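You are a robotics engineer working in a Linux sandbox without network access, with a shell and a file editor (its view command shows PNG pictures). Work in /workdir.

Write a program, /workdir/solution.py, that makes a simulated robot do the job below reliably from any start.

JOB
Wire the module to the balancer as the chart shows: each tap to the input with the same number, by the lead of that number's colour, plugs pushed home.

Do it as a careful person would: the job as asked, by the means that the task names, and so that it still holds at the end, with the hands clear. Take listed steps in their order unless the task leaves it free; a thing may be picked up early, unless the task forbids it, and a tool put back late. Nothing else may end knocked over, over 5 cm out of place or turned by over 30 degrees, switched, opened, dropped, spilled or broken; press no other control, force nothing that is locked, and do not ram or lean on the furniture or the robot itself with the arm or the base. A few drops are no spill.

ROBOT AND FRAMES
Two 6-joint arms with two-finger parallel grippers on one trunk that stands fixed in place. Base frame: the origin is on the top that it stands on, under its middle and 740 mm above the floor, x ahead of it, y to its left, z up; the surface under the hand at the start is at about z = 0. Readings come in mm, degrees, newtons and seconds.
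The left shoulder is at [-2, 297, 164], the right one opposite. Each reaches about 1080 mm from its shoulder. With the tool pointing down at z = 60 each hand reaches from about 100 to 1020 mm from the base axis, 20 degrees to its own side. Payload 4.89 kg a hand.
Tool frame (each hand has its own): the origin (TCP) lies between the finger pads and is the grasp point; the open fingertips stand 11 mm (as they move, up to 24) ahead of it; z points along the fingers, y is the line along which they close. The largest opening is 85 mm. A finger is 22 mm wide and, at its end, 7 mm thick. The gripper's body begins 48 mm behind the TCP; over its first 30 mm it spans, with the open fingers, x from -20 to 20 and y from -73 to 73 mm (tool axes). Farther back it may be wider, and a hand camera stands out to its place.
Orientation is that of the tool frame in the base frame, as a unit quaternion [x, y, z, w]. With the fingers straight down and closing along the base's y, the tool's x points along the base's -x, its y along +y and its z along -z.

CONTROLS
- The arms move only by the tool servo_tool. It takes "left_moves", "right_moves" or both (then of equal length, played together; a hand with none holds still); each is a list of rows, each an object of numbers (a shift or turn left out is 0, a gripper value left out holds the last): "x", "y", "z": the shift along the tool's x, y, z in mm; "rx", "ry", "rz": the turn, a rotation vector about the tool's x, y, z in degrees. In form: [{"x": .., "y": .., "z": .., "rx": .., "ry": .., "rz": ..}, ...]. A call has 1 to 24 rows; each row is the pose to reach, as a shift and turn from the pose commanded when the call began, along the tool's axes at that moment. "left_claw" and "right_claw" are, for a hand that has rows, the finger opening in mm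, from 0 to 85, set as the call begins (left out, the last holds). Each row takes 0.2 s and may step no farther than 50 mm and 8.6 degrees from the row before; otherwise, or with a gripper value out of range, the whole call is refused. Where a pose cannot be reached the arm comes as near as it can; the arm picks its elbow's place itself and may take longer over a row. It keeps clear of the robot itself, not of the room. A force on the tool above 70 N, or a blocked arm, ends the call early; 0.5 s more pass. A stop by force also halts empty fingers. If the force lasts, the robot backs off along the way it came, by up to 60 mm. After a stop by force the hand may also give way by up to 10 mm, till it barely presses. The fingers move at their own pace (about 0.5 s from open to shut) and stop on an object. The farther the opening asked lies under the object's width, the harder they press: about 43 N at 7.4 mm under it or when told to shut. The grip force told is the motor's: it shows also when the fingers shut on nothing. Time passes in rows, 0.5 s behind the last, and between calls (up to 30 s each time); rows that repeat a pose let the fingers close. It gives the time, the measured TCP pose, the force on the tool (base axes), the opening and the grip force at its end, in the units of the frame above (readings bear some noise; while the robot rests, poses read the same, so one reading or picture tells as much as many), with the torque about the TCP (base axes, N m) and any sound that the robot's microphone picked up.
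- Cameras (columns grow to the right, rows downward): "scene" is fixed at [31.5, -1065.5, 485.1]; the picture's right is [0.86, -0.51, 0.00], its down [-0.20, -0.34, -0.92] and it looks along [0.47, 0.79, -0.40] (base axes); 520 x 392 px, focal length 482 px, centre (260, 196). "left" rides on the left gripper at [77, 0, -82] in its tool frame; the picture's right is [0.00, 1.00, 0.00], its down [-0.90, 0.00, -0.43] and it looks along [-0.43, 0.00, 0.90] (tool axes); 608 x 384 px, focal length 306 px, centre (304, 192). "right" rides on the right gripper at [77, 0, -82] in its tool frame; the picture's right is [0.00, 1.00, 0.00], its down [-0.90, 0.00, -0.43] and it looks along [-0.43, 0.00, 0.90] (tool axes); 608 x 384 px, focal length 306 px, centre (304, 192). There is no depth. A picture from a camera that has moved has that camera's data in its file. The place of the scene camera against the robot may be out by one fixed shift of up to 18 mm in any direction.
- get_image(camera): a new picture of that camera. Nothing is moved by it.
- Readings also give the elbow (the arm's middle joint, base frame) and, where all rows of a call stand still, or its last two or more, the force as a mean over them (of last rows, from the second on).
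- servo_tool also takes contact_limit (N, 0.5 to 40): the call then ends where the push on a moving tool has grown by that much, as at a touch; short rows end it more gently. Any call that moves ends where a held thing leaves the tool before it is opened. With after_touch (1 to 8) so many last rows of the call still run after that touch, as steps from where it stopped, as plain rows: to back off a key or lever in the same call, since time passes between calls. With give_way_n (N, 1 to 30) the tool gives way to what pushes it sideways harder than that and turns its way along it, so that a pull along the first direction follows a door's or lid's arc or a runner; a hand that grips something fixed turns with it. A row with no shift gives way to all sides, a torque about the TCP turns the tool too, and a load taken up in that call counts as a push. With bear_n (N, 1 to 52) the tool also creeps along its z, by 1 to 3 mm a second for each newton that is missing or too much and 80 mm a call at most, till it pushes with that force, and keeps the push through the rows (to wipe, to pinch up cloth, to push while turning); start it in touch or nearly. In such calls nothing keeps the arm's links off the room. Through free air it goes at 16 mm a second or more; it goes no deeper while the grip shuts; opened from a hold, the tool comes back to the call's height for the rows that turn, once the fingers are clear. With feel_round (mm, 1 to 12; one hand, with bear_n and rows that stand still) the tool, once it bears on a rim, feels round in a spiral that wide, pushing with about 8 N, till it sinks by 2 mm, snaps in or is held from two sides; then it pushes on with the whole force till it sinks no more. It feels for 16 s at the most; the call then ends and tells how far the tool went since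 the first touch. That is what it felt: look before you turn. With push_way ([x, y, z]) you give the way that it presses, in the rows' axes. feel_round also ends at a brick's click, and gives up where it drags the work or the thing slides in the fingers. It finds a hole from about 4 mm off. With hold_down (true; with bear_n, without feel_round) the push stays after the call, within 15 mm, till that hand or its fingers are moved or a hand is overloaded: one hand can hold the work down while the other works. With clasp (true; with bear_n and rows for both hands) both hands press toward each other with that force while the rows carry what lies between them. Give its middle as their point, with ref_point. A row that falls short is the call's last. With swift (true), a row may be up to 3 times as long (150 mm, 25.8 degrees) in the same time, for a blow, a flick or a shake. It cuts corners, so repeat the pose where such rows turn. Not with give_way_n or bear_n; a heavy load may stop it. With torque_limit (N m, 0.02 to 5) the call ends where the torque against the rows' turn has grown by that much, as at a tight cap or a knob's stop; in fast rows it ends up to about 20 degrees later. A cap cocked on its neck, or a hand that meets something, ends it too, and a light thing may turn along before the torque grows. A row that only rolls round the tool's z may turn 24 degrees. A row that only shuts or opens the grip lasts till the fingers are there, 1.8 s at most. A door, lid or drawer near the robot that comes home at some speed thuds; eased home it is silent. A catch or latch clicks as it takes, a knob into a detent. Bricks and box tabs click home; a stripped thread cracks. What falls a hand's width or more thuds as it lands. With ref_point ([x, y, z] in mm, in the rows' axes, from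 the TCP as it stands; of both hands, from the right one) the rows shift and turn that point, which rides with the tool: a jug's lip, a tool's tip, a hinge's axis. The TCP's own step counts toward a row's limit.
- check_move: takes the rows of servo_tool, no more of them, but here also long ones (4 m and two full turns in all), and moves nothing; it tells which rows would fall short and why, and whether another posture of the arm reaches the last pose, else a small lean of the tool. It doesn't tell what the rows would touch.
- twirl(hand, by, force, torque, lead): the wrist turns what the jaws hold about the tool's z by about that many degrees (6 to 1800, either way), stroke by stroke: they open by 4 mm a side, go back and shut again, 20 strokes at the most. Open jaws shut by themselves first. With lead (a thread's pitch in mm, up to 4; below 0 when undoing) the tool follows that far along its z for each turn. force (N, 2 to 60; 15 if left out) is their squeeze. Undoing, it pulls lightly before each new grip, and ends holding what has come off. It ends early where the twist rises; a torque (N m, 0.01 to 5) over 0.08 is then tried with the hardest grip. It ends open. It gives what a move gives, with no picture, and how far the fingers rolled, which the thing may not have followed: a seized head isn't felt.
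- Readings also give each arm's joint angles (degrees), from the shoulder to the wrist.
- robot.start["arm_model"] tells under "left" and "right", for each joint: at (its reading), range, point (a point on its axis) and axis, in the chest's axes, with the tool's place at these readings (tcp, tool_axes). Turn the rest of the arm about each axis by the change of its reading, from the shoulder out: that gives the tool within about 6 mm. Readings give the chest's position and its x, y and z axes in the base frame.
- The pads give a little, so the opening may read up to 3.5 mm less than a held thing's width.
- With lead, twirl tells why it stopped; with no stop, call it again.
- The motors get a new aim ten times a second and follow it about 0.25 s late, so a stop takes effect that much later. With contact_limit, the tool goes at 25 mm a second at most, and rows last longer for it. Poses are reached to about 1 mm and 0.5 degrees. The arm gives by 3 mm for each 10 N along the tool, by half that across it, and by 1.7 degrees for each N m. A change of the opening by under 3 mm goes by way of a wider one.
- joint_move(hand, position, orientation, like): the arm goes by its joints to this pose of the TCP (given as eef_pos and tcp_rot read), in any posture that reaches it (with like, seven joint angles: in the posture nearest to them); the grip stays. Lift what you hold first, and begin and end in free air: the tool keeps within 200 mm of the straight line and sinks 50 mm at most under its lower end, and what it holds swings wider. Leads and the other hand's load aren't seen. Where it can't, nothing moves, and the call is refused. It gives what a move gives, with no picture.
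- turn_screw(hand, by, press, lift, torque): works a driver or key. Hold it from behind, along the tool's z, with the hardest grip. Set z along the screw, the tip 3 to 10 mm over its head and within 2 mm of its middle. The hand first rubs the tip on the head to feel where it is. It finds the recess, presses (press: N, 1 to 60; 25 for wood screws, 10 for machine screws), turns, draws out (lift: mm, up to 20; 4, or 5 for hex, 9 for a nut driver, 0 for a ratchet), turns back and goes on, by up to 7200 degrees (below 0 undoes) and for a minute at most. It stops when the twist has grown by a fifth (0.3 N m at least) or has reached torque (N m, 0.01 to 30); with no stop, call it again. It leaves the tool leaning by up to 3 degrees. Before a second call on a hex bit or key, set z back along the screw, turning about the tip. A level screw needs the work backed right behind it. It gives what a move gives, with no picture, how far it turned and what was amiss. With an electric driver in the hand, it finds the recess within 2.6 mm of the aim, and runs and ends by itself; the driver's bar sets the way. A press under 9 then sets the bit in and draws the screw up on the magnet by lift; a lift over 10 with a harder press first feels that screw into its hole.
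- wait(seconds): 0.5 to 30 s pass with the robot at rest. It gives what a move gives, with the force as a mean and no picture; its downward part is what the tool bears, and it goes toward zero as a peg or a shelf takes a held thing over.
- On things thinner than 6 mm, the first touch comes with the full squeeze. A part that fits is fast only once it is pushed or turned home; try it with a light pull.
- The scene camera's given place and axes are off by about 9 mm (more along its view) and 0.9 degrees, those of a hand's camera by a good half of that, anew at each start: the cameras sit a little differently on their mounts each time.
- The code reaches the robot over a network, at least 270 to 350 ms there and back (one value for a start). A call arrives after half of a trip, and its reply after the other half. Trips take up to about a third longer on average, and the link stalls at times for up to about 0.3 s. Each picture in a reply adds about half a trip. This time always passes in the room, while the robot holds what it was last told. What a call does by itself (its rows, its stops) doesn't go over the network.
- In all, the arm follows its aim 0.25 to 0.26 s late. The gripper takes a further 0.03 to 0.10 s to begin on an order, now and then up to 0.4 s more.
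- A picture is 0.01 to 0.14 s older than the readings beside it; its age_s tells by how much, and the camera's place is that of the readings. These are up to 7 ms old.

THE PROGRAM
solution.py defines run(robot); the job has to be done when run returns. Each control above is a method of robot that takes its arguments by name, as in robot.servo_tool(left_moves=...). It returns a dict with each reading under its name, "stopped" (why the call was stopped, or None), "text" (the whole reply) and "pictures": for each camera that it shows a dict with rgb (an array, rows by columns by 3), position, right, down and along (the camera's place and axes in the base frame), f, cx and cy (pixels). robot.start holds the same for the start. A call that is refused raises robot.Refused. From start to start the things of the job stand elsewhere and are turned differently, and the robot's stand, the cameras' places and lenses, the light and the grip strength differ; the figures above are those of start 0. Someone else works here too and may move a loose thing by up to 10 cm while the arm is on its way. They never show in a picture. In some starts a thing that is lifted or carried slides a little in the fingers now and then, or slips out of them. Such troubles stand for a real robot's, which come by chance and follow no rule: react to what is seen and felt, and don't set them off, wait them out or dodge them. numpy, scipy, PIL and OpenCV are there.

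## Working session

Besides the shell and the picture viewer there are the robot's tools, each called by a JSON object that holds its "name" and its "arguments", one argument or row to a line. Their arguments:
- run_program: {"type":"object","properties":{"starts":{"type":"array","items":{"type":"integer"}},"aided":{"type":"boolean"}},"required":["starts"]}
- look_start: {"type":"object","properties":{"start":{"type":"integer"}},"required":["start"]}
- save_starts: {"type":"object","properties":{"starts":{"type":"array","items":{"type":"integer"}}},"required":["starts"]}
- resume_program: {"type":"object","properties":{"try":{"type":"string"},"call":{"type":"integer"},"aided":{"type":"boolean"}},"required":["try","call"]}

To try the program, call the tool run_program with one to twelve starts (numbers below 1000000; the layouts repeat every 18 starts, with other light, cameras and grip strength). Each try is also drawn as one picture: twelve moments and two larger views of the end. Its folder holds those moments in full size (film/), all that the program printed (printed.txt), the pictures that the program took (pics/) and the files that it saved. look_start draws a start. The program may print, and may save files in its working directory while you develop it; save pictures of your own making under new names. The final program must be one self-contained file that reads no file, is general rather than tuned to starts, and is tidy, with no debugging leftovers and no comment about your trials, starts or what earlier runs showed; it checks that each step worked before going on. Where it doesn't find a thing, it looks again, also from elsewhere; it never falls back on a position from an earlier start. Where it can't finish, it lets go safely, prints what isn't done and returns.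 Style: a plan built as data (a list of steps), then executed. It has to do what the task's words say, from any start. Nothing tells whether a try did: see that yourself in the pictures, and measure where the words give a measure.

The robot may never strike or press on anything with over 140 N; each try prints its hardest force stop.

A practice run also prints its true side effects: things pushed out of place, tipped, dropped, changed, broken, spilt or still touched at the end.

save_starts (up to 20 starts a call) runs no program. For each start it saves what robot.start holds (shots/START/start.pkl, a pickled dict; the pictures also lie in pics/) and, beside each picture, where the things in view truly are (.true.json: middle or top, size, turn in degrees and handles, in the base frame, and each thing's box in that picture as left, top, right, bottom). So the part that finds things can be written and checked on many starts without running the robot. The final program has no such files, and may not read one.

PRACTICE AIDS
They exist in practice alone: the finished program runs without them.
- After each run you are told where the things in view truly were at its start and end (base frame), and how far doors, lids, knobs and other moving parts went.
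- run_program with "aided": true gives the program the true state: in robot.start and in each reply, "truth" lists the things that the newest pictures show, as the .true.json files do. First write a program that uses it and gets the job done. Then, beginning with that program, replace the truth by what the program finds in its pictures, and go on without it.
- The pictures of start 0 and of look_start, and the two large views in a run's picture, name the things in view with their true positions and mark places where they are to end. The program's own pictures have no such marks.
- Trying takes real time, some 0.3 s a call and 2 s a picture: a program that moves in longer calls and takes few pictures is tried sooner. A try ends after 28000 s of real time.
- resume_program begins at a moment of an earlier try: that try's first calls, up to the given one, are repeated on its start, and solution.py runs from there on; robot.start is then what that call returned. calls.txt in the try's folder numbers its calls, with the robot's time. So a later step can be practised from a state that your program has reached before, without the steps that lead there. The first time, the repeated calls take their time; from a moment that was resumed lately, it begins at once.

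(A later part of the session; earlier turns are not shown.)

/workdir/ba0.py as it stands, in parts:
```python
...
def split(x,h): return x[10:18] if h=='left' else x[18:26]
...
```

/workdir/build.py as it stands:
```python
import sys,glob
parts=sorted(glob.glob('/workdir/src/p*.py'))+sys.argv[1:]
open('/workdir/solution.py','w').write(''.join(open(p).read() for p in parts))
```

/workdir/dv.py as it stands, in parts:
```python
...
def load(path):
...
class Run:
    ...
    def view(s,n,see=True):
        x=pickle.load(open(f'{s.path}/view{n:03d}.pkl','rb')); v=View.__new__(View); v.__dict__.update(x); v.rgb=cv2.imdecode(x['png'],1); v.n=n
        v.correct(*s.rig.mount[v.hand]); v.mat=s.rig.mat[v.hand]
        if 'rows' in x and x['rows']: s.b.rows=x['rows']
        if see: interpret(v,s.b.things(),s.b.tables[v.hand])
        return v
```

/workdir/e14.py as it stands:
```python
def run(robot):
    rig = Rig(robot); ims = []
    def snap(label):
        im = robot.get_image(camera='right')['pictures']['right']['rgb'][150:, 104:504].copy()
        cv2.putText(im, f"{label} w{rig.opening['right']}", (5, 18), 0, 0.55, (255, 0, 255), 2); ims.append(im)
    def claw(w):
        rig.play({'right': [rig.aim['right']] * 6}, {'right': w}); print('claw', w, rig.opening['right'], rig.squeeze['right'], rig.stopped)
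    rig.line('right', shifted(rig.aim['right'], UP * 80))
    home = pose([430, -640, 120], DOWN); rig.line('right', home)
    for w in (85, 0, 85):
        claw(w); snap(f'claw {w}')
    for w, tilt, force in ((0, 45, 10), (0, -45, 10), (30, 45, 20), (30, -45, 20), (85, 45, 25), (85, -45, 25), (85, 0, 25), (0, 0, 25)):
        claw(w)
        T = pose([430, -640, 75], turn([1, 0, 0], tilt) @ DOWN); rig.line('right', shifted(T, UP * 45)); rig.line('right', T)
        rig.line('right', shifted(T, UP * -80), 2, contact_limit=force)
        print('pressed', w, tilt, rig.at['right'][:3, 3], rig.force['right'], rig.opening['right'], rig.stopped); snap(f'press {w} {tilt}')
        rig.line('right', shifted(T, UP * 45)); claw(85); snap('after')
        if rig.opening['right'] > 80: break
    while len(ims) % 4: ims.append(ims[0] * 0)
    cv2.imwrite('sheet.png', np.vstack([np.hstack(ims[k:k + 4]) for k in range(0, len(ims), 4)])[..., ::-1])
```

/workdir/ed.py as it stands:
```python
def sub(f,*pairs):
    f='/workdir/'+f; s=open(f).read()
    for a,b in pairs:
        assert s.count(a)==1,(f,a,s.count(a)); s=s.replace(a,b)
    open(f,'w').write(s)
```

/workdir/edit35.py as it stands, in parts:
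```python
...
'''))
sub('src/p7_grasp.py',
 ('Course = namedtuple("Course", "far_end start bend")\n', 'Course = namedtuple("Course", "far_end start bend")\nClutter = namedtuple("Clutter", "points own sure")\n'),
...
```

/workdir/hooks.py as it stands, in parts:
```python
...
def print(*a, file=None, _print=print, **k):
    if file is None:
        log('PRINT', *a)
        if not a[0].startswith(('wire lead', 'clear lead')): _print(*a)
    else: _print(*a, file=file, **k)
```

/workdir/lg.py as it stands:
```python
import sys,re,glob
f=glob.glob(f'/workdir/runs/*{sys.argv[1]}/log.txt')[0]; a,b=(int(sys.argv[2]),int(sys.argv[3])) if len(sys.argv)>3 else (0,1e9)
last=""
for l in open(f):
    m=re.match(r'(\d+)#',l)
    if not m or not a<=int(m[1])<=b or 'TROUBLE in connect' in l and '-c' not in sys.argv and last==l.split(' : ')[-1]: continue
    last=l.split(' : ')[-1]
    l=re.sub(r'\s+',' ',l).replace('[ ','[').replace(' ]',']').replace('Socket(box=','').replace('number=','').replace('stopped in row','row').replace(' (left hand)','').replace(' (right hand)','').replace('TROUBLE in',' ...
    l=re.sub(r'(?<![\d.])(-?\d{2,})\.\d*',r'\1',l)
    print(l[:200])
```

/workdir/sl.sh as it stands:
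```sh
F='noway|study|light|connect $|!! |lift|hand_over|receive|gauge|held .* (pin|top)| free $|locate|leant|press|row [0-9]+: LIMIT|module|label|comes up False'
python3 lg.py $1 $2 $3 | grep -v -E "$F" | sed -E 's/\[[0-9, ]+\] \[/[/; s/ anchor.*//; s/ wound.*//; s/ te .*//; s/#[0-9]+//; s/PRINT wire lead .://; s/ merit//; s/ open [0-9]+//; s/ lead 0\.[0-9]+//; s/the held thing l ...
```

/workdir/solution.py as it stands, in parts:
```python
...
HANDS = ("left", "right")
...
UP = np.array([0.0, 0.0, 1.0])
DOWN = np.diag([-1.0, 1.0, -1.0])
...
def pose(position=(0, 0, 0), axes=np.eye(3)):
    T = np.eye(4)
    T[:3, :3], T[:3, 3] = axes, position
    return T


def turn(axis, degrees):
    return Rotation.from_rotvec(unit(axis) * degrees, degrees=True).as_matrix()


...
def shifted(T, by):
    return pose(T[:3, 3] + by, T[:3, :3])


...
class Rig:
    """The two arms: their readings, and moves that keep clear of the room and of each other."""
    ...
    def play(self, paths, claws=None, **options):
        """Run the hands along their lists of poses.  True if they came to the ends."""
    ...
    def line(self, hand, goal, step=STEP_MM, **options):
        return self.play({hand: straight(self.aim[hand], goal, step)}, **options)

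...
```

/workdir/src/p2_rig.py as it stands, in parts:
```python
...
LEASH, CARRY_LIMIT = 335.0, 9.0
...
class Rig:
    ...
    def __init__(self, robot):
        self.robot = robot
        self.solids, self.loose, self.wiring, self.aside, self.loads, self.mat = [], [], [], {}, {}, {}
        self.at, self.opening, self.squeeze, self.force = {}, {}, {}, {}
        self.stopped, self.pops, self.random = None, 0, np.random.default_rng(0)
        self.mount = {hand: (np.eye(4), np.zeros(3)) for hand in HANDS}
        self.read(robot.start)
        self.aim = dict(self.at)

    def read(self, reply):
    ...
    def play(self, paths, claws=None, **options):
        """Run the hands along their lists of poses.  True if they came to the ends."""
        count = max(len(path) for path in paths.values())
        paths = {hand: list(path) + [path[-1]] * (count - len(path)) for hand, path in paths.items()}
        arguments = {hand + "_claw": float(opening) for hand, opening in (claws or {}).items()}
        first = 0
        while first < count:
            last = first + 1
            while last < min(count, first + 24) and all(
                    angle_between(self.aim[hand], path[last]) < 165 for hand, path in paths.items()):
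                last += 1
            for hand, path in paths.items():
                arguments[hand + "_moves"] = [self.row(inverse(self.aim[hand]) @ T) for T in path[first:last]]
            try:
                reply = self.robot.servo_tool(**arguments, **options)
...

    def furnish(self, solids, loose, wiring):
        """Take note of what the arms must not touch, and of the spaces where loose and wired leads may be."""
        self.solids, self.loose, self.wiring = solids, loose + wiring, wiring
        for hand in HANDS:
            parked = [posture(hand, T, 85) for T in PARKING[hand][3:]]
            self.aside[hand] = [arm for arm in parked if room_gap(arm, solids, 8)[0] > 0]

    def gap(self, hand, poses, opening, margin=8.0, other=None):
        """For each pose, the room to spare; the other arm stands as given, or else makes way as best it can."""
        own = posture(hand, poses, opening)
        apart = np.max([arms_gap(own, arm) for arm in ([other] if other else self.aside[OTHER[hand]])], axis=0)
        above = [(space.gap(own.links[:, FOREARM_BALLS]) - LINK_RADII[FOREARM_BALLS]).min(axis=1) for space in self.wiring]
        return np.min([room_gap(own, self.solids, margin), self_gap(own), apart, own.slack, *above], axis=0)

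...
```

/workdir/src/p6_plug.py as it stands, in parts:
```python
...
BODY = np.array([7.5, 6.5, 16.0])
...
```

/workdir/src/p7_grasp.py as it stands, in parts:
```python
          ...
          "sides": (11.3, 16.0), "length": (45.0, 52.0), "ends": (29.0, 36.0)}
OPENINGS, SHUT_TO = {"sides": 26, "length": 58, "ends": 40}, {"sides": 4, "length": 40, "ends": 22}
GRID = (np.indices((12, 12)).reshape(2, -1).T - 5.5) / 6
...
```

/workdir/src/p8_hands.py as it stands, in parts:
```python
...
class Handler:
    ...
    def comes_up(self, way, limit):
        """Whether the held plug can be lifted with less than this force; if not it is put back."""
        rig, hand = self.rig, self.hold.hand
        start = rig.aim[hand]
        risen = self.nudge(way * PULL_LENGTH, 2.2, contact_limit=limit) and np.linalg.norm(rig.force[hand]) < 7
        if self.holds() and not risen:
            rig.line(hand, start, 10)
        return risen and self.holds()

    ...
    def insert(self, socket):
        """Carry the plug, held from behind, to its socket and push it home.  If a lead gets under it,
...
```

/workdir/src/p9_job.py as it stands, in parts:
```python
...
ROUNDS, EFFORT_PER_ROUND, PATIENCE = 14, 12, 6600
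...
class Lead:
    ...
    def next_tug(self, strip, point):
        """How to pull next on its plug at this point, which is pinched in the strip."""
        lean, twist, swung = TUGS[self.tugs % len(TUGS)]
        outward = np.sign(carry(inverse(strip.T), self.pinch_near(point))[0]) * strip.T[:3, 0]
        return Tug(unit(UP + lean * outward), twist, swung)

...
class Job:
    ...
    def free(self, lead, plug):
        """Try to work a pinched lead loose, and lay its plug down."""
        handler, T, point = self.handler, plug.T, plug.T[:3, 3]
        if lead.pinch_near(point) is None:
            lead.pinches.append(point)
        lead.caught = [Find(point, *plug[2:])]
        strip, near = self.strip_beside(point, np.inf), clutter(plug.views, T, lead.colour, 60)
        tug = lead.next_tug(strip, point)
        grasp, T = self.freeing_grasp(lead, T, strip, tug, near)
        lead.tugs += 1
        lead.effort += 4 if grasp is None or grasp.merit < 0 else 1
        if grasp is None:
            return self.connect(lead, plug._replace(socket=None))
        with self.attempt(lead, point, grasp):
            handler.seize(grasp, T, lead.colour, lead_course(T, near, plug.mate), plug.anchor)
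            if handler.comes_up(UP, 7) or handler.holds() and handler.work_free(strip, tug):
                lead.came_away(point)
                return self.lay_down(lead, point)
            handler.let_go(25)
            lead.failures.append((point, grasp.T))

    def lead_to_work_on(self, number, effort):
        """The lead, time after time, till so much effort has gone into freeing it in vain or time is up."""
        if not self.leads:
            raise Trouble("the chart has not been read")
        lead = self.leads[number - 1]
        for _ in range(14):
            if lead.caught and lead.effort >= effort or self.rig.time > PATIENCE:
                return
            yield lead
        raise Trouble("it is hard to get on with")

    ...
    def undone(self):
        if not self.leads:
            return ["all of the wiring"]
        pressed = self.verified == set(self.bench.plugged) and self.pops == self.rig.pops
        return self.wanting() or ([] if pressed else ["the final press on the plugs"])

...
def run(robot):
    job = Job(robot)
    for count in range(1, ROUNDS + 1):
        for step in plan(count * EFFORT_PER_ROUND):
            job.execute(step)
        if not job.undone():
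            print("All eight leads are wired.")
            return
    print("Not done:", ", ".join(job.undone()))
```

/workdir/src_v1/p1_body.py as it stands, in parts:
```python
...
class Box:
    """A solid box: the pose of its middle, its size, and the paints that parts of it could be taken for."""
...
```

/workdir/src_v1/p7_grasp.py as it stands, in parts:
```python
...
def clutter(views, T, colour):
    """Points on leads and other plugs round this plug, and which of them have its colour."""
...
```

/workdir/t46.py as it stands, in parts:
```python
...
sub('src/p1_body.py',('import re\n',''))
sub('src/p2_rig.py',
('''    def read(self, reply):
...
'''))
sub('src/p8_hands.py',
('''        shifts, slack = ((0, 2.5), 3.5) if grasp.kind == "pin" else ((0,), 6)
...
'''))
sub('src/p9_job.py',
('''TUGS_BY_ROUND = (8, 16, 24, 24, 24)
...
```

```bash
cd /workdir && sed -n 60,90p dv.py | cut -c1-200; cat lib.py | head -5; cat > t65.py <<'EOF'
from dv import *
import re
for name in '036_start95 035_start77 036_start91 036_start92 036_start93 035_start80 035_start81 035_start84 035_start87'.split():
    r=Run(name); fits=[]
    with open(f'runs/{name}/fits.pkl','rb') as f:
        while True:
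            try: fits.append(pickle.load(f))
            except EOFError: break
    L=open(f'runs/{name}/log.txt').read().split('\n'); n=0
    for a,b in zip(L,L[1:]):
        if ' free ' in b and ' fit ' in a:
            vs=eval(re.search(r'\[[0-9, ]+\]',a).group()); f=[x for x in fits if x['what']=='fit' and x['views']==vs][0]
            n+=1
            if n>3 and not (name.endswith('77') and n in (11,12)): continue
            near=clutter([r.view(k) for k in vs],f['T'],f['colour'],60)
            g=Box(f['T'],2*BODY).gap(near.points[~near.own])
            print(name,b,[int((g<d).sum()) for d in (8,12,16,22)])
EOF
timeout 500 python3 t65.py
```

```text
PAINT=dict(black=(0,0,0),brown=(120,70,30),red=(230,0,0),orange=(255,130,0),yellow=(220,220,0),green=(0,170,0),blue=(0,0,255),white=(255,0,255),gold=(0,230,230),mat=(130,160,190),teal=(0,110,110),grey

def bare_rig():
    rig=Rig.__new__(Rig); rig.solids,rig.loose,rig.aside,rig.loads,rig.mat=[],[],{},{},{}; rig.random=np.random.default_rng(0)
    rig.at={h:PARKING[h][0] for h in HANDS}; rig.aim=dict(rig.at); rig.opening={h:85 for h in HANDS}; return rig
def bench_of(d):
    b=Bench(bare_rig()); b.rows=d['rows']; b.chart=d.get('chart'); b.furnish(); V=d['views']
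    for h in HANDS:
        b.tables[h]=paint_table(np.median(np.vstack([v.rgb[:240:4,::4].reshape(-1,3) for v in V[:13] if v.hand==h]),axis=0))
    b.see=lambda vs:[(interpret(v,b.things(),b.tables[v.hand]),v)[1] for v in vs]
    v=b.see([v for v in V if v.tag=='chart'][:1])
    if v and b.chart is None:
        b.try_looks=lambda h,P:v
        try: b.order=b.read_chart()
        except Trouble as t: b.order=t
    return b
def groups(d):
    G={}
    for v in d['views']:
        if isinstance(v.tag,tuple): G.setdefault(v.tag[:2],[]).append(v)
    return G
def crop(v,im,P,mm=45,size=180):
    c=v.project(P); s=size/(2*mm*v.f/v.depth(P)); M=np.array([[s,0,size/2-s*c[0]],[0,s,size/2-s*c[1]]])
    return cv2.warpAffine(im,M,(size,size),flags=cv2.INTER_CUBIC),M
def show(v):
    pal=np.array([PAINT[k] for k in PAINTS]+[(200,200,200)],float)
    return np.clip(v.shares/255.@pal+(1-v.shares.sum(2,keepdims=True)/255.)*255,0,255).astype(np.uint8)
np.set_printoptions(precision=2,suppress=True,linewidth=200)

def from_png(f,hand):
    j=json.load(open(f[:-3]+'json')); j['rgb']=cv2.imread(f)[...,::-1].copy()
import glob as _g
for _p in sorted(_g.glob('/workdir/src/p*.py')): exec(compile(open(_p).read(),_p,'exec'))
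036_start95 219#109 free white tug 0 [0, 0, 26, 79]
036_start95 270#130 free white tug 1 [0, 0, 17, 47]
036_start95 322#153 free white tug 2 [31, 59, 94, 172]
035_start77 206#115 free white tug 0 [0, 0, 1, 37]
035_start77 254#137 free white tug 1 [4, 18, 34, 66]
035_start77 317#163 free white tug 2 [5, 18, 37, 62]
035_start77 3321#1540 free white tug 10 [0, 0, 0, 0]
035_start77 3386#1567 free white tug 11 [0, 0, 0, 0]
036_start91 156#96 free green tug 0 [5, 60, 106, 176]
036_start91 195#115 free green tug 1 [29, 61, 96, 155]
036_start91 245#136 free green tug 2 [0, 12, 59, 122]
036_start92 410#195 free yellow tug 0 [0, 0, 0, 0]
036_start92 457#214 free yellow tug 1 [0, 0, 0, 0]
036_start93 172#87 free white tug 0 [0, 0, 0, 0]
036_start93 276#136 free yellow tug 0 [26, 35, 35, 35]
036_start93 322#156 free yellow tug 1 [0, 0, 0, 0]
035_start80 64#43 free black tug 0 [0, 0, 26, 64]
035_start80 98#60 free black tug 1 [0, 0, 0, 0]
035_start80 146#81 free black tug 2 [0, 0, 0, 0]
035_start81 141#89 free blue tug 0 [12, 48, 67, 116]
035_start81 675#342 free brown tug 0 [19, 51, 62, 105]
035_start81 1148#552 free brown tug 1 [37, 58, 75, 89]
035_start84 189#111 free green tug 0 [0, 0, 0, 0]
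035_start87 98#61 free red tug 0 [0, 7, 14, 90]
035_start87 145#82 free red tug 1 [0, 0, 0, 87]
035_start87 197#102 free red tug 2 [0, 0, 0, 79]
```

```bash
cd /workdir && for s in 90 92 93 94 96 97 100 104 106; do echo "== $s: $(grep -c 'pushed' runs/036_start$s/log.txt) pushes, pops $(grep -c 'pop' runs/036_start$s/log.txt), thuds $(grep -c thud runs/036_start$s/log.txt), slips $(grep -c 'held thing left' runs/036_start$s/log.txt), leant $(grep -c leant runs/036_start$s/log.txt), make_room $(grep -c make_room runs/036_start$s/log.txt) tow $(grep -c ' tow ' runs/036_start$s/log.txt); press $(grep ' press ' runs/036_start$s/log.txt | awk '{print $5}' | sort -n | sed -n '1p;$p' | tr '\n' ' ')"; grep PRINT runs/036_start$s/log.txt | sed -E 's/^[0-9]+#[0-9]+ PRINT (wire|clear) lead .: //; s/[0-9.]+ mm//' | sort | uniq -c | sort -rn | awk '{$1=$1; printf "%s; ", $0}' | cut -c1-330; echo; done; sh sl.sh 036_start92 2300 4900 | grep -E "connect|seize|pushed|make_room|tow|pop|the " | cut -c1-80 | head -70
```

```text
== 90: 17 pushes, pops 1, thuds 0, slips 0, leant 0, make_room 0 tow 1; press 0.28 3.28 
4 the fingers met something on the way in; 2 its plug cannot be taken where it lies; 1 the fingers shut to; 1 2960#1431 PRINT All eight leads are wired.; 

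== 92: 29 pushes, pops 12, thuds 2, slips 2, leant 0, make_room 1 tow 3; press 0.3 2.1 
3 the fingers shut to; 2 no loose plug of it was found; 2 its plug cannot be taken where it lies; 1 the right hand was stopped on its way; 1 the plug could not be handed over; 1 the fingers met something on the way in; 1 4841#2155 PRINT All eight leads are wired.; 

== 93: 17 pushes, pops 1, thuds 0, slips 3, leant 0, make_room 0 tow 1; press -11.88 0.32 
1 the right hand was stopped on its way; 1 the plug slipped in the left hand; 1 the fingers shut to; 1 its plug cannot be taken where it lies; 1 3520#1585 PRINT All eight leads are wired.; 

== 94: 18 pushes, pops 2, thuds 0, slips 0, leant 0, make_room 0 tow 2; press -0.06 0.54 
6 the fingers shut to; 2 its plug cannot be taken where it lies; 1 3480#1646 PRINT All eight leads are wired.; 

== 96: 21 pushes, pops 2, thuds 0, slips 1, leant 0, make_room 0 tow 1; press -0.93 -0.53 
5 the fingers met something on the way in; 2 the fingers shut to; 1 the plug slipped in the left hand; 1 its plug cannot be taken where it lies; 1 3477#1625 PRINT All eight leads are wired.; 

== 97: 16 pushes, pops 0, thuds 0, slips 0, leant 0, make_room 0 tow 0; press -0.17 0.37 
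1 the fingers shut to; 1 the fingers met something on the way in; 1 2688#1292 PRINT All eight leads are wired.; 

== 100: 18 pushes, pops 1, thuds 0, slips 0, leant 0, make_room 0 tow 1; press -1.22 1.32 
4 the fingers shut to; 3 the left hand finds no clear way; 1 the right hand was stopped on its way; 1 the fingers met something on the way in; 1 its plug cannot be taken where it lies; 1 3703#1741 PRINT All eight leads are wired.; 

== 104: 17 pushes, pops 1, thuds 1, slips 0, leant 0, make_room 0 tow 1; press -0.15 0.25 
4 the fingers shut to; 1 its plug cannot be taken where it lies; 1 2861#1381 PRINT All eight leads are wired.; 

== 106: 22 pushes, pops 5, thuds 1, slips 1, leant 0, make_room 0 tow 3; press -0.46 2.36 
1 the right hand was stopped on its way; 1 the plug slipped in the left hand; 1 the plug could not be handed over; 1 the fingers met something on the way in; 1 its plug cannot be taken where it lies; 1 4387#2044 PRINT All eight leads are wired.; 

2302 connect green balancer, 5) 
2302 seize pin right 3.41 slant 0.0
2391 pushed 0.3 snap 1 F 1.1 boot -55 winding -3 view 
2448 seize lead right -9.82 slant 0.0
2476  the right hand was stopped on its way 
2551 seize lead right -11 slant 0.0
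2626 seize pin right 0.2 slant 14
2704 . l [457 -248 139] F [-0.5, -0.2, -0.2] w 12 the left tool went since the f
2712 pushed 0.67 snap 1 F 21 boot -120 winding 60 view 
2742 connect yellow balancer, 4) 
2742 seize pin right 3.01 slant 0.0
2851 . l [272 -214 103] F [-3.7, -0.2, 9.2] w 13 the left tool went since the fi
2853 pushed 10 snap 0 F -0.1 boot -54 winding 49 view 284 
2925 pushed 0.41 snap 1 F 1.4 boot -54 winding 46 view 
2947 seize pin right 1.13 slant 33
3036 pushed 1.7 snap 1 F 5.0 boot -120 winding 61 view 298 
3040 . l [452 -223 199] F [0.0, -0.3, 0.1] w 12 heard: pop 
3074 pushed 1.69 snap 1 F 4.3 boot -120 winding 61 view 
3277 seize top right 3.62 slant 0.0
3291 . r [452 -222 169] F [-0.6, 0.4, -0.5] w 13 heard: pop 
3322 pushed 2.2 snap 1 F 5.5 boot -120 winding 61 view 308 
3329 . r [452 -222 198] F [0.9, 0.4, 0.0] w 12 heard: pop 
3375 . r [452 -223 137] F [-1.6, 0.2, 0.9] w 12 the right tool went since the fi
3377 pushed 4.19 snap 1 F 7.1 boot -120 winding 61 view 311 
3382 . r [453 -223 197] F [-0.3, 0.4, 0.3] w 12 heard: pop 
3413 pushed 2.9 snap 1 F 7.9 boot -50 winding 131 view 314 
3420 . r [453 -222 197] F [0.2, -0.4, 0.0] w 12 heard: pop 
3467 pushed 2.6 snap 1 F 6.1 boot -120 winding 61 view 318 
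3471 . r [451 -222 198] F [1.8, -0.8, 0.2] w 12 heard: pop 
3510 connect orange None 
3510 seize top right -3.59 slant 0.0
3526 . r [450 -190 173] F [0.7, -0.5, -0.7] w 12 heard: pop 
3566 connect green None 
3566 seize top right 1.22 slant 0.0
3583 . r [455 -253 168] F [-0.5, 0.4, 0.4] w 13 heard: pop 
3621 connect yellow balancer, 4) 
3621 seize top right 3.42 slant 0.0
3638 . r [276 -216 127] F [-0.4, 0.2, -0.4] w 13 heard: pop 
3638 tow [380 -472 7.] 
3717 . l [126 -117 345] F [0.4, 0.0, 0.3] w 85 left hand out of reach, approache
3750 pushed 0.2 snap 1 F 1.5 boot -54 winding 12 view 
3776 seize body right -7.19 slant 13
3822 seize pin right -0.15 slant 25
3912 . l [451 -224 132] F [-0.5, -1.3, 0.0] w 12 the left tool went since the fi
3914 pushed -0.05 snap 1 F 19 boot -120 winding 60 view 
4082 connect orange balancer, 3) 
4082 seize top right 5.25 slant 0.0
4097  the fingers shut to 16 mm 
4118 connect orange balancer, 3) 
4118 seize top right 3.33 slant 0.0
4136  the fingers shut to 15 mm 
4154 connect orange balancer, 3) 
4154 seize top right 2.75 slant 0.0
4176  the fingers shut to 26 mm 
4187 connect orange balancer, 3) 
4311 connect orange balancer, 3) 
4322 seize top right 0.83 slant 0.0
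4338 . r [275 -185 127] F [0.4, -0.1, -0.8] w 12 heard: pop 
4338 tow [363 -187 0.] 
4407 . l [405 125 261] F [0.4, -0.8, 0.8] w 85 left hand out of reach, approache
4408 . l [405 125 261] F [0.3, 0.2, 0.2] w 85 left hand out of reach, approached
4409 . l [405 125 261] F [0.4, -0.1, 0.1] w 85 left hand out of reach, approache
4410 . l [405 125 261] F [-1.0, -0.5, 0.8] w 85 left hand out of reach, approach
4412 . l [229 -129 150] F [0.4, 0.1, -0.4] w 85 left hand out of reach, approach
4444 pushed 0.4 snap 1 F 2.4 boot 55 winding 57 view 
4464 seize pin right 2.02 slant 0.0
4555 pushed -0.1 snap 1 F 23 boot 144 winding -32 view 
4596 seize pin right 0.43 slant 14
4682 pushed 0.41 snap 1 F 23 boot -120 winding 59 view 
```

```bash
cd /workdir && tail -32 runs/026_start9/solution.py | cut -c1-200; grep -n "def play\|def line\|def claw\|^def shifted\|^DOWN\|^LIMIT\|^def turn" runs/026_start9/solution.py
```

```text
LIMIT = 620
KNOWN = {1:[('green',(393,-326,17))], 2:[('yellow',(228,-470,10))], 3:[('white',(449,-328,10)),('yellow',(225,-250,12))], 5:[('white',(177,-262,12))], 8:[('black',(515,317,20))], 9:[('blue',(509,-425,
_ways = Job.ways_along
def ways_along(self, lead, strip, point):
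    w = _ways(self, lead, strip, point); log('  ways', w, 'local', carry(inverse(strip.T), point))
    return w or [strip.T[:3, 1] * np.sign(carry(inverse(strip.T), point)[1]) * (-1) ** lead.tugs]
Job.ways_along = ways_along
class Freed(Exception): pass
_lay = Job.lay_down
def lay_down(self, lead, origin):
    _lay(self, lead, origin)
    if lead.pinched is None and STATE.get('freeing'): raise Freed
Job.lay_down = lay_down
_free = Job.free
def free(self, *a):
    STATE['freeing'] = True
    try: return _free(self, *a)
    finally: STATE['freeing'] = False
Job.free = free
_cands = Job.candidates
def candidates(self, lead, views):
    c = _cands(self, lead, views); return sorted(c, key=lambda f: distance(f.point, STATE['p']) > 75)
Job.candidates = candidates
def _run(robot):
    job = Job(robot); start = int(re.search(r'start_?(\d+)', os.getcwd())[1])
    job.find_boxes(); job.read_chart()
    for colour, p in KNOWN[start % 18]:
        n = [l.colour for l in job.leads].index(colour); job.leads[n].hints = [np.array(p, float)]
        STATE['p'] = p
        try: job.execute(Step('wire lead', Job.wire, (n + 1, True), 4)); log('RESULT', colour, 'NOT freed')
        except Freed: log('RESULT', colour, 'FREED')
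    job.retire()
23:DOWN = np.diag([-1.0, 1.0, -1.0])
42:def turn(axis, degrees):
66:def shifted(T, by):
387:    def play(self, paths, claws=None, **options):
428:    def line(self, hand, goal, step=STEP_MM, **options):
443:    def claw(self, hand, opening):
2341:LIMIT = 3600
2459:LIMIT = 620
```

```bash
cd /workdir && cat > e15.py <<'EOF'


LIMIT = 260
class Tangled(Exception): pass
_claw0 = Rig.claw
def claw0(self, hand, opening):
    w = _claw0(self, hand, opening)
    if opening - w > 2.5 and opening > 15 and not STATE.get('tangled'): STATE['tangled'] = (self, hand); raise Tangled
    return w
Rig.claw = claw0
_run0 = _run
def _run(robot):
    global LIMIT
    try: return _run0(robot)
    except Tangled: LIMIT = 900
    rig, h = STATE['tangled']; ims = []
    def snap(label):
        im = robot.get_image(camera=h)['pictures'][h]['rgb'][150:, 104:504].copy()
        cv2.putText(im, f"{label} w{rig.opening[h]}", (5, 18), 0, 0.55, (255, 0, 255), 2); ims.append(im)
    def claw(w):
        rig.play({h: [rig.aim[h]] * 6}, {h: w}); log('claw', w, rig.opening[h], rig.squeeze[h], rig.stopped)
    rig.line(h, shifted(rig.aim[h], UP * 90))
    X = [680, -560]
    rig.line(h, pose([*X, 140], DOWN))
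    for w in (85, 0, 85):
        claw(w); snap(f'claw {w}')
    for w, tilt, force in ((0, 45, 10), (0, -45, 10), (30, 45, 20), (30, -45, 20), (85, 45, 25), (85, -45, 25), (85, 0, 25), (0, 0, 25)):
        if rig.opening[h] > 80: break
        claw(w)
        T = pose([*X, 75], turn([1, 0, 0], tilt) @ DOWN); rig.line(h, shifted(T, UP * 45)); rig.line(h, T)
        rig.line(h, shifted(T, UP * -80), 2, contact_limit=force)
        log('pressed', w, tilt, rig.at[h][:3, 3], rig.force[h], rig.opening[h], rig.stopped); snap(f'press {w} {tilt}')
        rig.line(h, shifted(T, UP * 45)); claw(85); snap('after')
    while len(ims) % 4: ims.append(ims[0] * 0)
    cv2.imwrite('sheet.png', np.vstack([np.hstack(ims[k:k + 4]) for k in range(0, len(ims), 4)])[..., ::-1])
    print('tangle tested; opening', rig.opening[h])
EOF
cat runs/026_start9/solution.py e15.py > solution.py && cd /tmp && mkdir -p sc && cd sc && PYTHONPATH=/workdir:$PYTHONPATH python3 -c "import solution"
```

```text
(no output)
```

{"name": "run_program", "arguments": {
  "starts": [9,27,45,81],
  "aided": true
}}

```text
start 9: the program crashed; ended at 211 s after 136 calls; force stops 1, the hardest at 80 N; side effects: none; picture: runs/037_start9/film.png
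truly, at the start (base frame, mm): black lead middle [336.0, 245.0, 16.0]; black plug middle [480.0, 201.0, 31.0], turned 90.0 degrees; black plug middle [191.0, 181.0, 8.0], turned 30.0 degrees; brown lead middle [247.0, 227.0, 16.0]; brown plug middle [363.0, 125.0, 10.0], turned 128.0 degrees; brown plug middle [116.0, 279.0, 7.0], turned -80.0 degrees; red lead middle [359.0, 116.0, 24.0]; red plug middle [523.0, 122.0, 8.0], turned 126.0 degrees; orange lead middle [370.0, 218.0, 12.0]; orange plug middle [480.0, 159.0, 31.0], turned 90.0 degrees; orange plug middle [260.0, 159.0, 31.0], turned 90.0 degrees; yellow lead middle [370.0, -418.0, 12.0]; yellow plug middle [480.0, -359.0, 31.0], turned 90.0 degrees; yellow plug middle [260.0, -359.0, 31.0], turned 90.0 degrees; green lead middle [416.0, -284.0, 18.0]; green plug middle [568.0, -338.0, 7.0], turned 108.0 degrees
truly, at the end (base frame, mm): black lead middle [336.0, 245.0, 16.0]; black plug middle [480.0, 201.0, 31.0], turned 90.0 degrees; brown lead middle [247.0, 227.0, 16.0]; brown plug middle [363.0, 125.0, 10.0], turned 128.0 degrees; red lead middle [359.0, 116.0, 24.0]; red plug middle [523.0, 122.0, 8.0], turned 126.0 degrees; orange lead middle [370.0, 218.0, 12.0]; orange plug middle [480.0, 159.0, 31.0], turned 90.0 degrees; orange plug middle [260.0, 159.0, 31.0], turned 90.0 degrees; yellow lead middle [370.0, -417.0, 12.0]; yellow plug middle [479.0, -359.0, 31.0], turned 86.0 degrees; yellow plug middle [260.0, -359.0, 31.0], turned 87.0 degrees; green lead middle [415.0, -289.0, 18.0]; green plug middle [576.0, -342.0, 7.0], turned 120.0 degrees; green plug middle [316.0, -262.0, 7.0], turned -136.0 degrees; blue lead middle [389.0, -483.0, 9.0]
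Traceback (most recent call last):
  File "solution.py", line 2449, in run
    try: _run(Spy(robot))
         ~~~~^^^^^^^^^^^^
  File "solution.py", line 2516, in _run
    claw(w); snap(f'claw {w}')
    ~~~~^^^
  File "solution.py", line 2511, in claw
    rig.play({h: [rig.aim[h]] * 6}, {h: w}); log('claw', w, rig.opening[h], rig.squeeze[h], rig.stopped)
                                                                            ^^^^^^^^^^^
AttributeError: 'Rig' object has no attribute 'squeeze'

start 27: the program ran to its end; ended at 215 s after 131 calls; force stops 0; side effects: none; picture: runs/037_start27/film.png
truly, at the start (base frame, mm): black lead middle [336.0, 245.0, 16.0]; black plug middle [480.0, 201.0, 31.0], turned 90.0 degrees; brown lead middle [247.0, 227.0, 16.0]; brown plug middle [363.0, 125.0, 10.0], turned 128.0 degrees; red lead middle [359.0, 116.0, 24.0]; red plug middle [523.0, 122.0, 8.0], turned 126.0 degrees; orange lead middle [370.0, 218.0, 12.0]; orange plug middle [480.0, 159.0, 31.0], turned 90.0 degrees; orange plug middle [260.0, 159.0, 31.0], turned 90.0 degrees; yellow lead middle [370.0, -418.0, 12.0]; yellow plug middle [480.0, -359.0, 31.0], turned 90.0 degrees; yellow plug middle [260.0, -359.0, 31.0], turned 90.0 degrees; green lead middle [416.0, -284.0, 18.0]; green plug middle [568.0, -338.0, 7.0], turned 108.0 degrees; green plug middle [316.0, -262.0, 7.0], turned -39.0 degrees; blue lead middle [407.0, -490.0, 15.0]
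truly, at the end (base frame, mm): black lead middle [336.0, 245.0, 16.0]; black plug middle [480.0, 201.0, 31.0], turned 90.0 degrees; black plug middle [191.0, 181.0, 8.0], turned 30.0 degrees; brown lead middle [247.0, 227.0, 16.0]; brown plug middle [363.0, 125.0, 10.0], turned 128.0 degrees; red lead middle [359.0, 116.0, 24.0]; red plug middle [523.0, 122.0, 8.0], turned 126.0 degrees; orange lead middle [370.0, 218.0, 12.0]; orange plug middle [480.0, 159.0, 31.0], turned 90.0 degrees; orange plug middle [260.0, 159.0, 31.0], turned 90.0 degrees; yellow lead middle [370.0, -418.0, 12.0]; yellow plug middle [480.0, -359.0, 31.0], turned 90.0 degrees; yellow plug middle [260.0, -359.0, 31.0], turned 90.0 degrees; green lead middle [416.0, -284.0, 18.0]; green plug middle [568.0, -338.0, 7.0], turned 108.0 degrees; green plug middle [316.0, -262.0, 7.0], turned -39.0 degrees

start 45: the program ran to its end; ended at 144 s after 86 calls; force stops 0; side effects: none; picture: runs/037_start45/film.png
truly, at the start (base frame, mm): black lead middle [336.0, 245.0, 16.0]; black plug middle [480.0, 201.0, 31.0], turned 90.0 degrees; black plug middle [191.0, 181.0, 8.0], turned 30.0 degrees; brown lead middle [247.0, 227.0, 16.0]; brown plug middle [363.0, 125.0, 10.0], turned 128.0 degrees; red lead middle [359.0, 116.0, 24.0]; red plug middle [523.0, 122.0, 8.0], turned 126.0 degrees; red plug middle [238.0, 67.0, 10.0], turned -149.0 degrees; orange lead middle [370.0, 218.0, 12.0]; orange plug middle [480.0, 159.0, 31.0], turned 90.0 degrees; yellow lead middle [370.0, -418.0, 12.0]; green lead middle [416.0, -284.0, 18.0]; green plug middle [568.0, -338.0, 7.0], turned 108.0 degrees; blue lead middle [407.0, -490.0, 15.0]; white lead middle [405.0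, -445.0, 18.0]; white plug middle [548.0, -414.0, 8.0], turned 155.0 degrees
truly, at the end (base frame, mm): black lead middle [336.0, 245.0, 16.0]; black plug middle [480.0, 201.0, 31.0], turned 90.0 degrees; black plug middle [191.0, 181.0, 8.0], turned 30.0 degrees; brown lead middle [247.0, 227.0, 16.0]; brown plug middle [363.0, 125.0, 10.0], turned 128.0 degrees; red lead middle [359.0, 116.0, 24.0]; red plug middle [523.0, 122.0, 8.0], turned 126.0 degrees; red plug middle [238.0, 67.0, 10.0], turned -149.0 degrees; orange lead middle [370.0, 218.0, 12.0]; orange plug middle [480.0, 159.0, 31.0], turned 90.0 degrees; yellow lead middle [370.0, -418.0, 12.0]; yellow plug middle [480.0, -359.0, 31.0], turned 90.0 degrees; green lead middle [416.0, -284.0, 18.0]; green plug middle [568.0, -338.0, 7.0], turned 108.0 degrees; green plug middle [316.0, -262.0, 7.0], turned -39.0 degrees; blue lead middle [407.0, -522.0, 9.0]

start 81: the program ran to its end; ended at 157 s after 89 calls; force stops 1, the hardest at 72 N; side effects: none; picture: runs/037_start81/film.png
truly, at the start (base frame, mm): black lead middle [336.0, 245.0, 16.0]; black plug middle [480.0, 201.0, 31.0], turned 90.0 degrees; black plug middle [191.0, 181.0, 8.0], turned 30.0 degrees; brown lead middle [247.0, 227.0, 16.0]; brown plug middle [363.0, 125.0, 10.0], turned 128.0 degrees; red lead middle [359.0, 116.0, 24.0]; red plug middle [523.0, 122.0, 8.0], turned 126.0 degrees; orange lead middle [370.0, 218.0, 12.0]; orange plug middle [480.0, 159.0, 31.0], turned 90.0 degrees; orange plug middle [260.0, 159.0, 31.0], turned 90.0 degrees; yellow lead middle [370.0, -418.0, 12.0]; yellow plug middle [480.0, -359.0, 31.0], turned 90.0 degrees; yellow plug middle [260.0,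 -359.0, 31.0], turned 90.0 degrees; green lead middle [416.0, -284.0, 18.0]; green plug middle [568.0, -338.0, 7.0], turned 108.0 degrees; green plug middle [316.0, -262.0, 7.0], turned -39.0 degrees
truly, at the end (base frame, mm): black lead middle [336.0, 245.0, 16.0]; black plug middle [480.0, 201.0, 31.0], turned 90.0 degrees; black plug middle [191.0, 181.0, 8.0], turned 30.0 degrees; brown lead middle [247.0, 227.0, 16.0]; brown plug middle [363.0, 125.0, 10.0], turned 128.0 degrees; red lead middle [359.0, 116.0, 24.0]; red plug middle [523.0, 122.0, 8.0], turned 126.0 degrees; orange lead middle [370.0, 218.0, 12.0]; orange plug middle [480.0, 159.0, 31.0], turned 90.0 degrees; orange plug middle [260.0, 159.0, 31.0], turned 90.0 degrees; yellow lead middle [370.0, -418.0, 12.0]; yellow plug middle [480.0, -359.0, 31.0], turned 90.0 degrees; yellow plug middle [260.0, -359.0, 31.0], turned 90.0 degrees; green lead middle [416.0, -284.0, 18.0]; green plug middle [568.0, -338.0, 7.0], turned 108.0 degrees; green plug middle [316.0, -262.0, 7.0], turned -39.0 degrees
```

```bash
cd /workdir && tail -8 runs/037_start9/log.txt | cut -c1-200; sed -i 's/430, -640/680, -560/g; s/    rig.line(.right., shifted(rig.aim\[.right.\], UP \* 80))//' e14.py && python3 build.py e14.py
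```

```text
173#118 free
173#118 seize ends right merit -9.07 open 40 slant 39.41 wound 21 -9 anchor [ 260. -444.   40.]
190#128    . r [ 523.  -406.2   39.4] F [1.9, 2.0, -4.4] w 32.4 stopped in row 6 (right hand): LIMIT
191#129   comes up False w 32.4
191#129 set_on left over 46.49
194#131    . r [ 519.5 -366.9   61.4] F [0.1, 4.8, -0.1] w 0.0 stopped in row 6 (right hand): LIMIT
194#132   mounted [47.1 -0.4 28.8] F [ 0.1  4.8 -0.1] w 0.0 view 40
211#136 cpu 15.5 MB 216
```

{"name": "resume_program", "arguments": {
  "try": "037_start9",
  "call": 136
}}

```text
start 9: the program ran to its end; ended at 425 s after 79 calls; force stops 1, the hardest at 80 N; side effects: none; picture: runs/038_start9/film.png
truly, at the start (base frame, mm): black lead middle [336.0, 245.0, 16.0]; black plug middle [480.0, 201.0, 31.0], turned 90.0 degrees; black plug middle [191.0, 181.0, 8.0], turned 30.0 degrees; brown lead middle [247.0, 227.0, 16.0]; brown plug middle [363.0, 125.0, 10.0], turned 128.0 degrees; brown plug middle [116.0, 279.0, 7.0], turned -80.0 degrees; red lead middle [359.0, 116.0, 24.0]; red plug middle [523.0, 122.0, 8.0], turned 126.0 degrees; orange lead middle [370.0, 218.0, 12.0]; orange plug middle [480.0, 159.0, 31.0], turned 90.0 degrees; orange plug middle [260.0, 159.0, 31.0], turned 90.0 degrees; yellow lead middle [370.0, -418.0, 12.0]; yellow plug middle [480.0, -359.0, 31.0], turned 90.0 degrees; yellow plug middle [260.0, -359.0, 31.0], turned 90.0 degrees; green lead middle [416.0, -284.0, 18.0]; green plug middle [568.0, -338.0, 7.0], turned 108.0 degrees
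truly, at the end (base frame, mm): black lead middle [336.0, 245.0, 16.0]; black plug middle [480.0, 201.0, 31.0], turned 90.0 degrees; brown lead middle [247.0, 227.0, 16.0]; brown plug middle [363.0, 125.0, 10.0], turned 128.0 degrees; red lead middle [359.0, 116.0, 24.0]; red plug middle [523.0, 122.0, 8.0], turned 126.0 degrees; orange lead middle [370.0, 218.0, 12.0]; orange plug middle [480.0, 159.0, 31.0], turned 90.0 degrees; orange plug middle [260.0, 159.0, 31.0], turned 90.0 degrees; yellow lead middle [370.0, -417.0, 12.0]; yellow plug middle [479.0, -359.0, 31.0], turned 86.0 degrees; yellow plug middle [260.0, -359.0, 31.0], turned 87.0 degrees; green lead middle [415.0, -289.0, 18.0]; green plug middle [576.0, -342.0, 7.0], turned 120.0 degrees; green plug middle [316.0, -262.0, 7.0], turned -136.0 degrees; blue lead middle [389.0, -483.0, 9.0]
claw 85 0.0 0.2 None
claw 0 0.0 0.0 None
claw 85 0.0 0.1 None
claw 0 0.0 0.0 None
pressed 0 45 [ 679.  -559.2   25.4] [-0.7 -0.3 -1.1] 0.0 stopped in row 5 (right hand): the force on the tool changed by as much as was asked; the commanded pose now lies on the row's line, as far along as the tool got
claw 85 0.0 0.0 None
claw 0 0.0 0.1 None
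pressed 0 -45 [ 680.7 -559.8   21.5] [-0.4 -0.3  0.4] 0.0 stopped in row 7 (right hand): the force on the tool changed by as much as was asked; the commanded pose now lies on the row's line, as far along as the tool got
claw 85 0.0 0.0 None
claw 30 0.0 0.1 None
pressed 30 45 [ 680.7 -560.2   25. ] [-1.   0.5  4.1] 0.0 stopped in row 6 (right hand): the force on the tool changed by as much as was asked; the commanded pose now lies on the row's line, as far along as the tool got
claw 85 0.0 0.1 None
claw 30 0.0 0.0 None
pressed 30 -45 [ 680.2 -560.7   20.7] [-0.4  0.5  2.4] 0.0 stopped in row 9 (right hand): the force on the tool changed by as much as was asked; the commanded pose now lies on the row's line, as far along as the tool got
claw 85 0.0 0.1 None
claw 85 0.0 0.1 None
pressed 85 45 [ 679.7 -559.5   24.6] [0.1 0.5 3.9] 0.0 stopped in row 7 (right hand): the force on the tool changed by as much as was asked; the commanded pose now lies on the row's line, as far along as the tool got
claw 85 0.0 0.0 None
claw 85 0.0 0.2 None
pressed 85 -45 [ 679.7 -559.6   20.6] [-1.4  0.3  2.9] 0.0 stopped in row 11 (right hand): the force on the tool changed by as much as was asked; the commanded pose now lies on the row's line, as far along as the tool got
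claw 85 0.0 0.0 None
claw 85 0.0 0.1 None
pressed 85 0 [ 679.5 -560.7   -1.9] [-4.  -1.6 10. ] 0.0 None
claw 85 0.0 0.1 None
claw 0 0.0 0.0 None
pressed 0 0 [ 679.6 -560.2   -1.6] [-1.5 -1.   6.6] 0.0 None
claw 85 0.0 0.1 None
```

```bash
cd /workdir && cat > /tmp/e.py <<'EOF'
import sys; sys.path.insert(0,'/workdir')
from ed import sub
sub('src/p2_rig.py',
 ("        self.aim = dict(self.at)\n", "        self.aim, self.asked = dict(self.at), dict(self.opening)\n"),
 ("        first = 0\n        while first < count:", "        self.asked.update(claws or {})\n        first = 0\n        while first < count:"),
 ("    def furnish(self, solids, loose, wiring):", '''    def jammed(self):
        """The hands whose fingers have not opened as far as they were asked to."""
        return [hand for hand in HANDS if self.opening[hand] < self.asked[hand] - 8]

    def furnish(self, solids, loose, wiring):'''))
sub('src/p7_grasp.py', ('{"sides": 4, "length": 40', '{"sides": 6, "length": 40'))
sub('src/p8_hands.py', ("            rig.line(hand, start, 10)\n", "            rig.line(hand, start, 4, contact_limit=CARRY_LIMIT)\n"))
sub('src/p9_job.py',
 ('''        """Try to work a pinched lead loose, and lay its plug down."""''',
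  '''        """Try to work a pinched lead loose, and lay its plug down.  Leads that lie across the plug are wired first."""'''),
 ("        tug = lead.next_tug(strip, point)\n",
  """        crossed = np.sum(Box(T, 2 * BODY).gap(near.points[~near.own]) < 16) > 15
        if crossed and 0 < lead.effort < EFFORT_PER_ROUND:
            lead.effort = EFFORT_PER_ROUND
            return
        tug = lead.next_tug(strip, point)
"""),
 ("if lead.caught and lead.effort >= effort or self.rig.time > PATIENCE:", "if lead.caught and lead.effort >= effort or self.rig.time > PATIENCE or self.rig.jammed():"),
 ('''    print("Not done:", ", ".join(job.undone()))''', '''    for hand in job.rig.jammed():
        print(f"The fingers of the {hand} hand do not open.")
    print("Not done:", ", ".join(job.undone()))'''))
EOF
python3 /tmp/e.py && python3 build.py && awk 'length>120' solution.py | wc -l && awk 'length>130' solution.py | wc -l && cat > unused.py <<'EOF'
import ast,re,collections
s=open('solution.py').read(); t=ast.parse(s)
names=collections.Counter(re.findall(r'[A-Za-z_]\w*',s))
for n in ast.walk(t):
    if isinstance(n,(ast.FunctionDef,ast.ClassDef)) and names[n.name]<2: print('def',n.name)
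    if isinstance(n,ast.Name) and isinstance(n.ctx,ast.Store) and names[n.id]<2: print('var',n.id,n.lineno)
    if isinstance(n,ast.Attribute) and isinstance(n.ctx,ast.Store) and len(re.findall(r'\.'+n.attr+r'\b',s))<2: print('attr',n.attr)
    if isinstance(n,(ast.Import,ast.ImportFrom)):
        for a in n.names:
            if names[a.asname or a.name]<2: print('import',a.name)
    if isinstance(n,ast.FunctionDef):
        loads={x.id for x in ast.walk(n) if isinstance(x,ast.Name) and isinstance(x.ctx,ast.Load)}
        for x in {x.id for x in ast.walk(n) if isinstance(x,ast.Name) and isinstance(x.ctx,ast.Store)}|{a.arg for a in n.args.args}:
            if x not in loads and x not in('_','self'): print('local',n.name,x)
used={x.id for x in ast.walk(t) if isinstance(x,ast.Name) and isinstance(x.ctx,ast.Load)}|{x.attr for x in ast.walk(t) if isinstance(x,ast.Attribute) and isinstance(x.ctx,ast.Load)}
for n in ast.walk(t):
    if isinstance(n,(ast.FunctionDef,ast.ClassDef)) and n.name not in used and not n.name.startswith('__'): print('def2',n.name)
EOF
python3 unused.py; grep -n "#" solution.py | cut -c1-150; sed -n 1,30p solution.py
```

```text
61
8
local find_row pixels
38:# ---------------------------------------------------------------- poses
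137:# ---------------------------------------------------------------- the robot's body
294:# ---------------------------------------------------------------- moving
593:# ---------------------------------------------------------------- pictures
655:# ---------------------------------------------------------------- sockets
767:# ---------------------------------------------------------------- colours
874:# ---------------------------------------------------------------- the bench
1202:# ---------------------------------------------------------------- plugs
1204:# A plug's frame: the origin is in the middle of its body, z runs along the pin and x along the lead's boot.
1395:# ---------------------------------------------------------------- grasps
1603:# ---------------------------------------------------------------- handling
1697:    # -------- taking and letting go
1818:    # -------- plugs that are stuck
1866:    # -------- passing from hand to hand
1969:    # -------- seating
2086:# ---------------------------------------------------------------- the job
2090:# Each tug on a pinched lead: its lean out of the strip, the plug's twist, and whether the plug is first swung into line.
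"""Wire the module to the balancer: eight leads, sixteen right-angle banana plugs.

A plug that stands is taken from above.  A plug that lies is taken by its pin and passed
in the air to the other hand, which then holds it pin-down.  A plug that cannot be taken
either way is first moved to a free place.  Lengths are in mm, poses are 4 x 4 matrices.
"""
import contextlib
import functools
import itertools
from collections import namedtuple

import cv2
import numpy as np
from scipy import ndimage
from scipy.optimize import least_squares, linear_sum_assignment
from scipy.sparse.csgraph import dijkstra
from scipy.spatial.transform import Rotation

HANDS = ("left", "right")
OTHER = {"left": "right", "right": "left"}
SIDE = {"left": 1.0, "right": -1.0}
UP = np.array([0.0, 0.0, 1.0])
DOWN = np.diag([-1.0, 1.0, -1.0])


class Trouble(Exception):
    """A step did not work out; the caller looks again and tries another way."""


class NoWay(Trouble):
```

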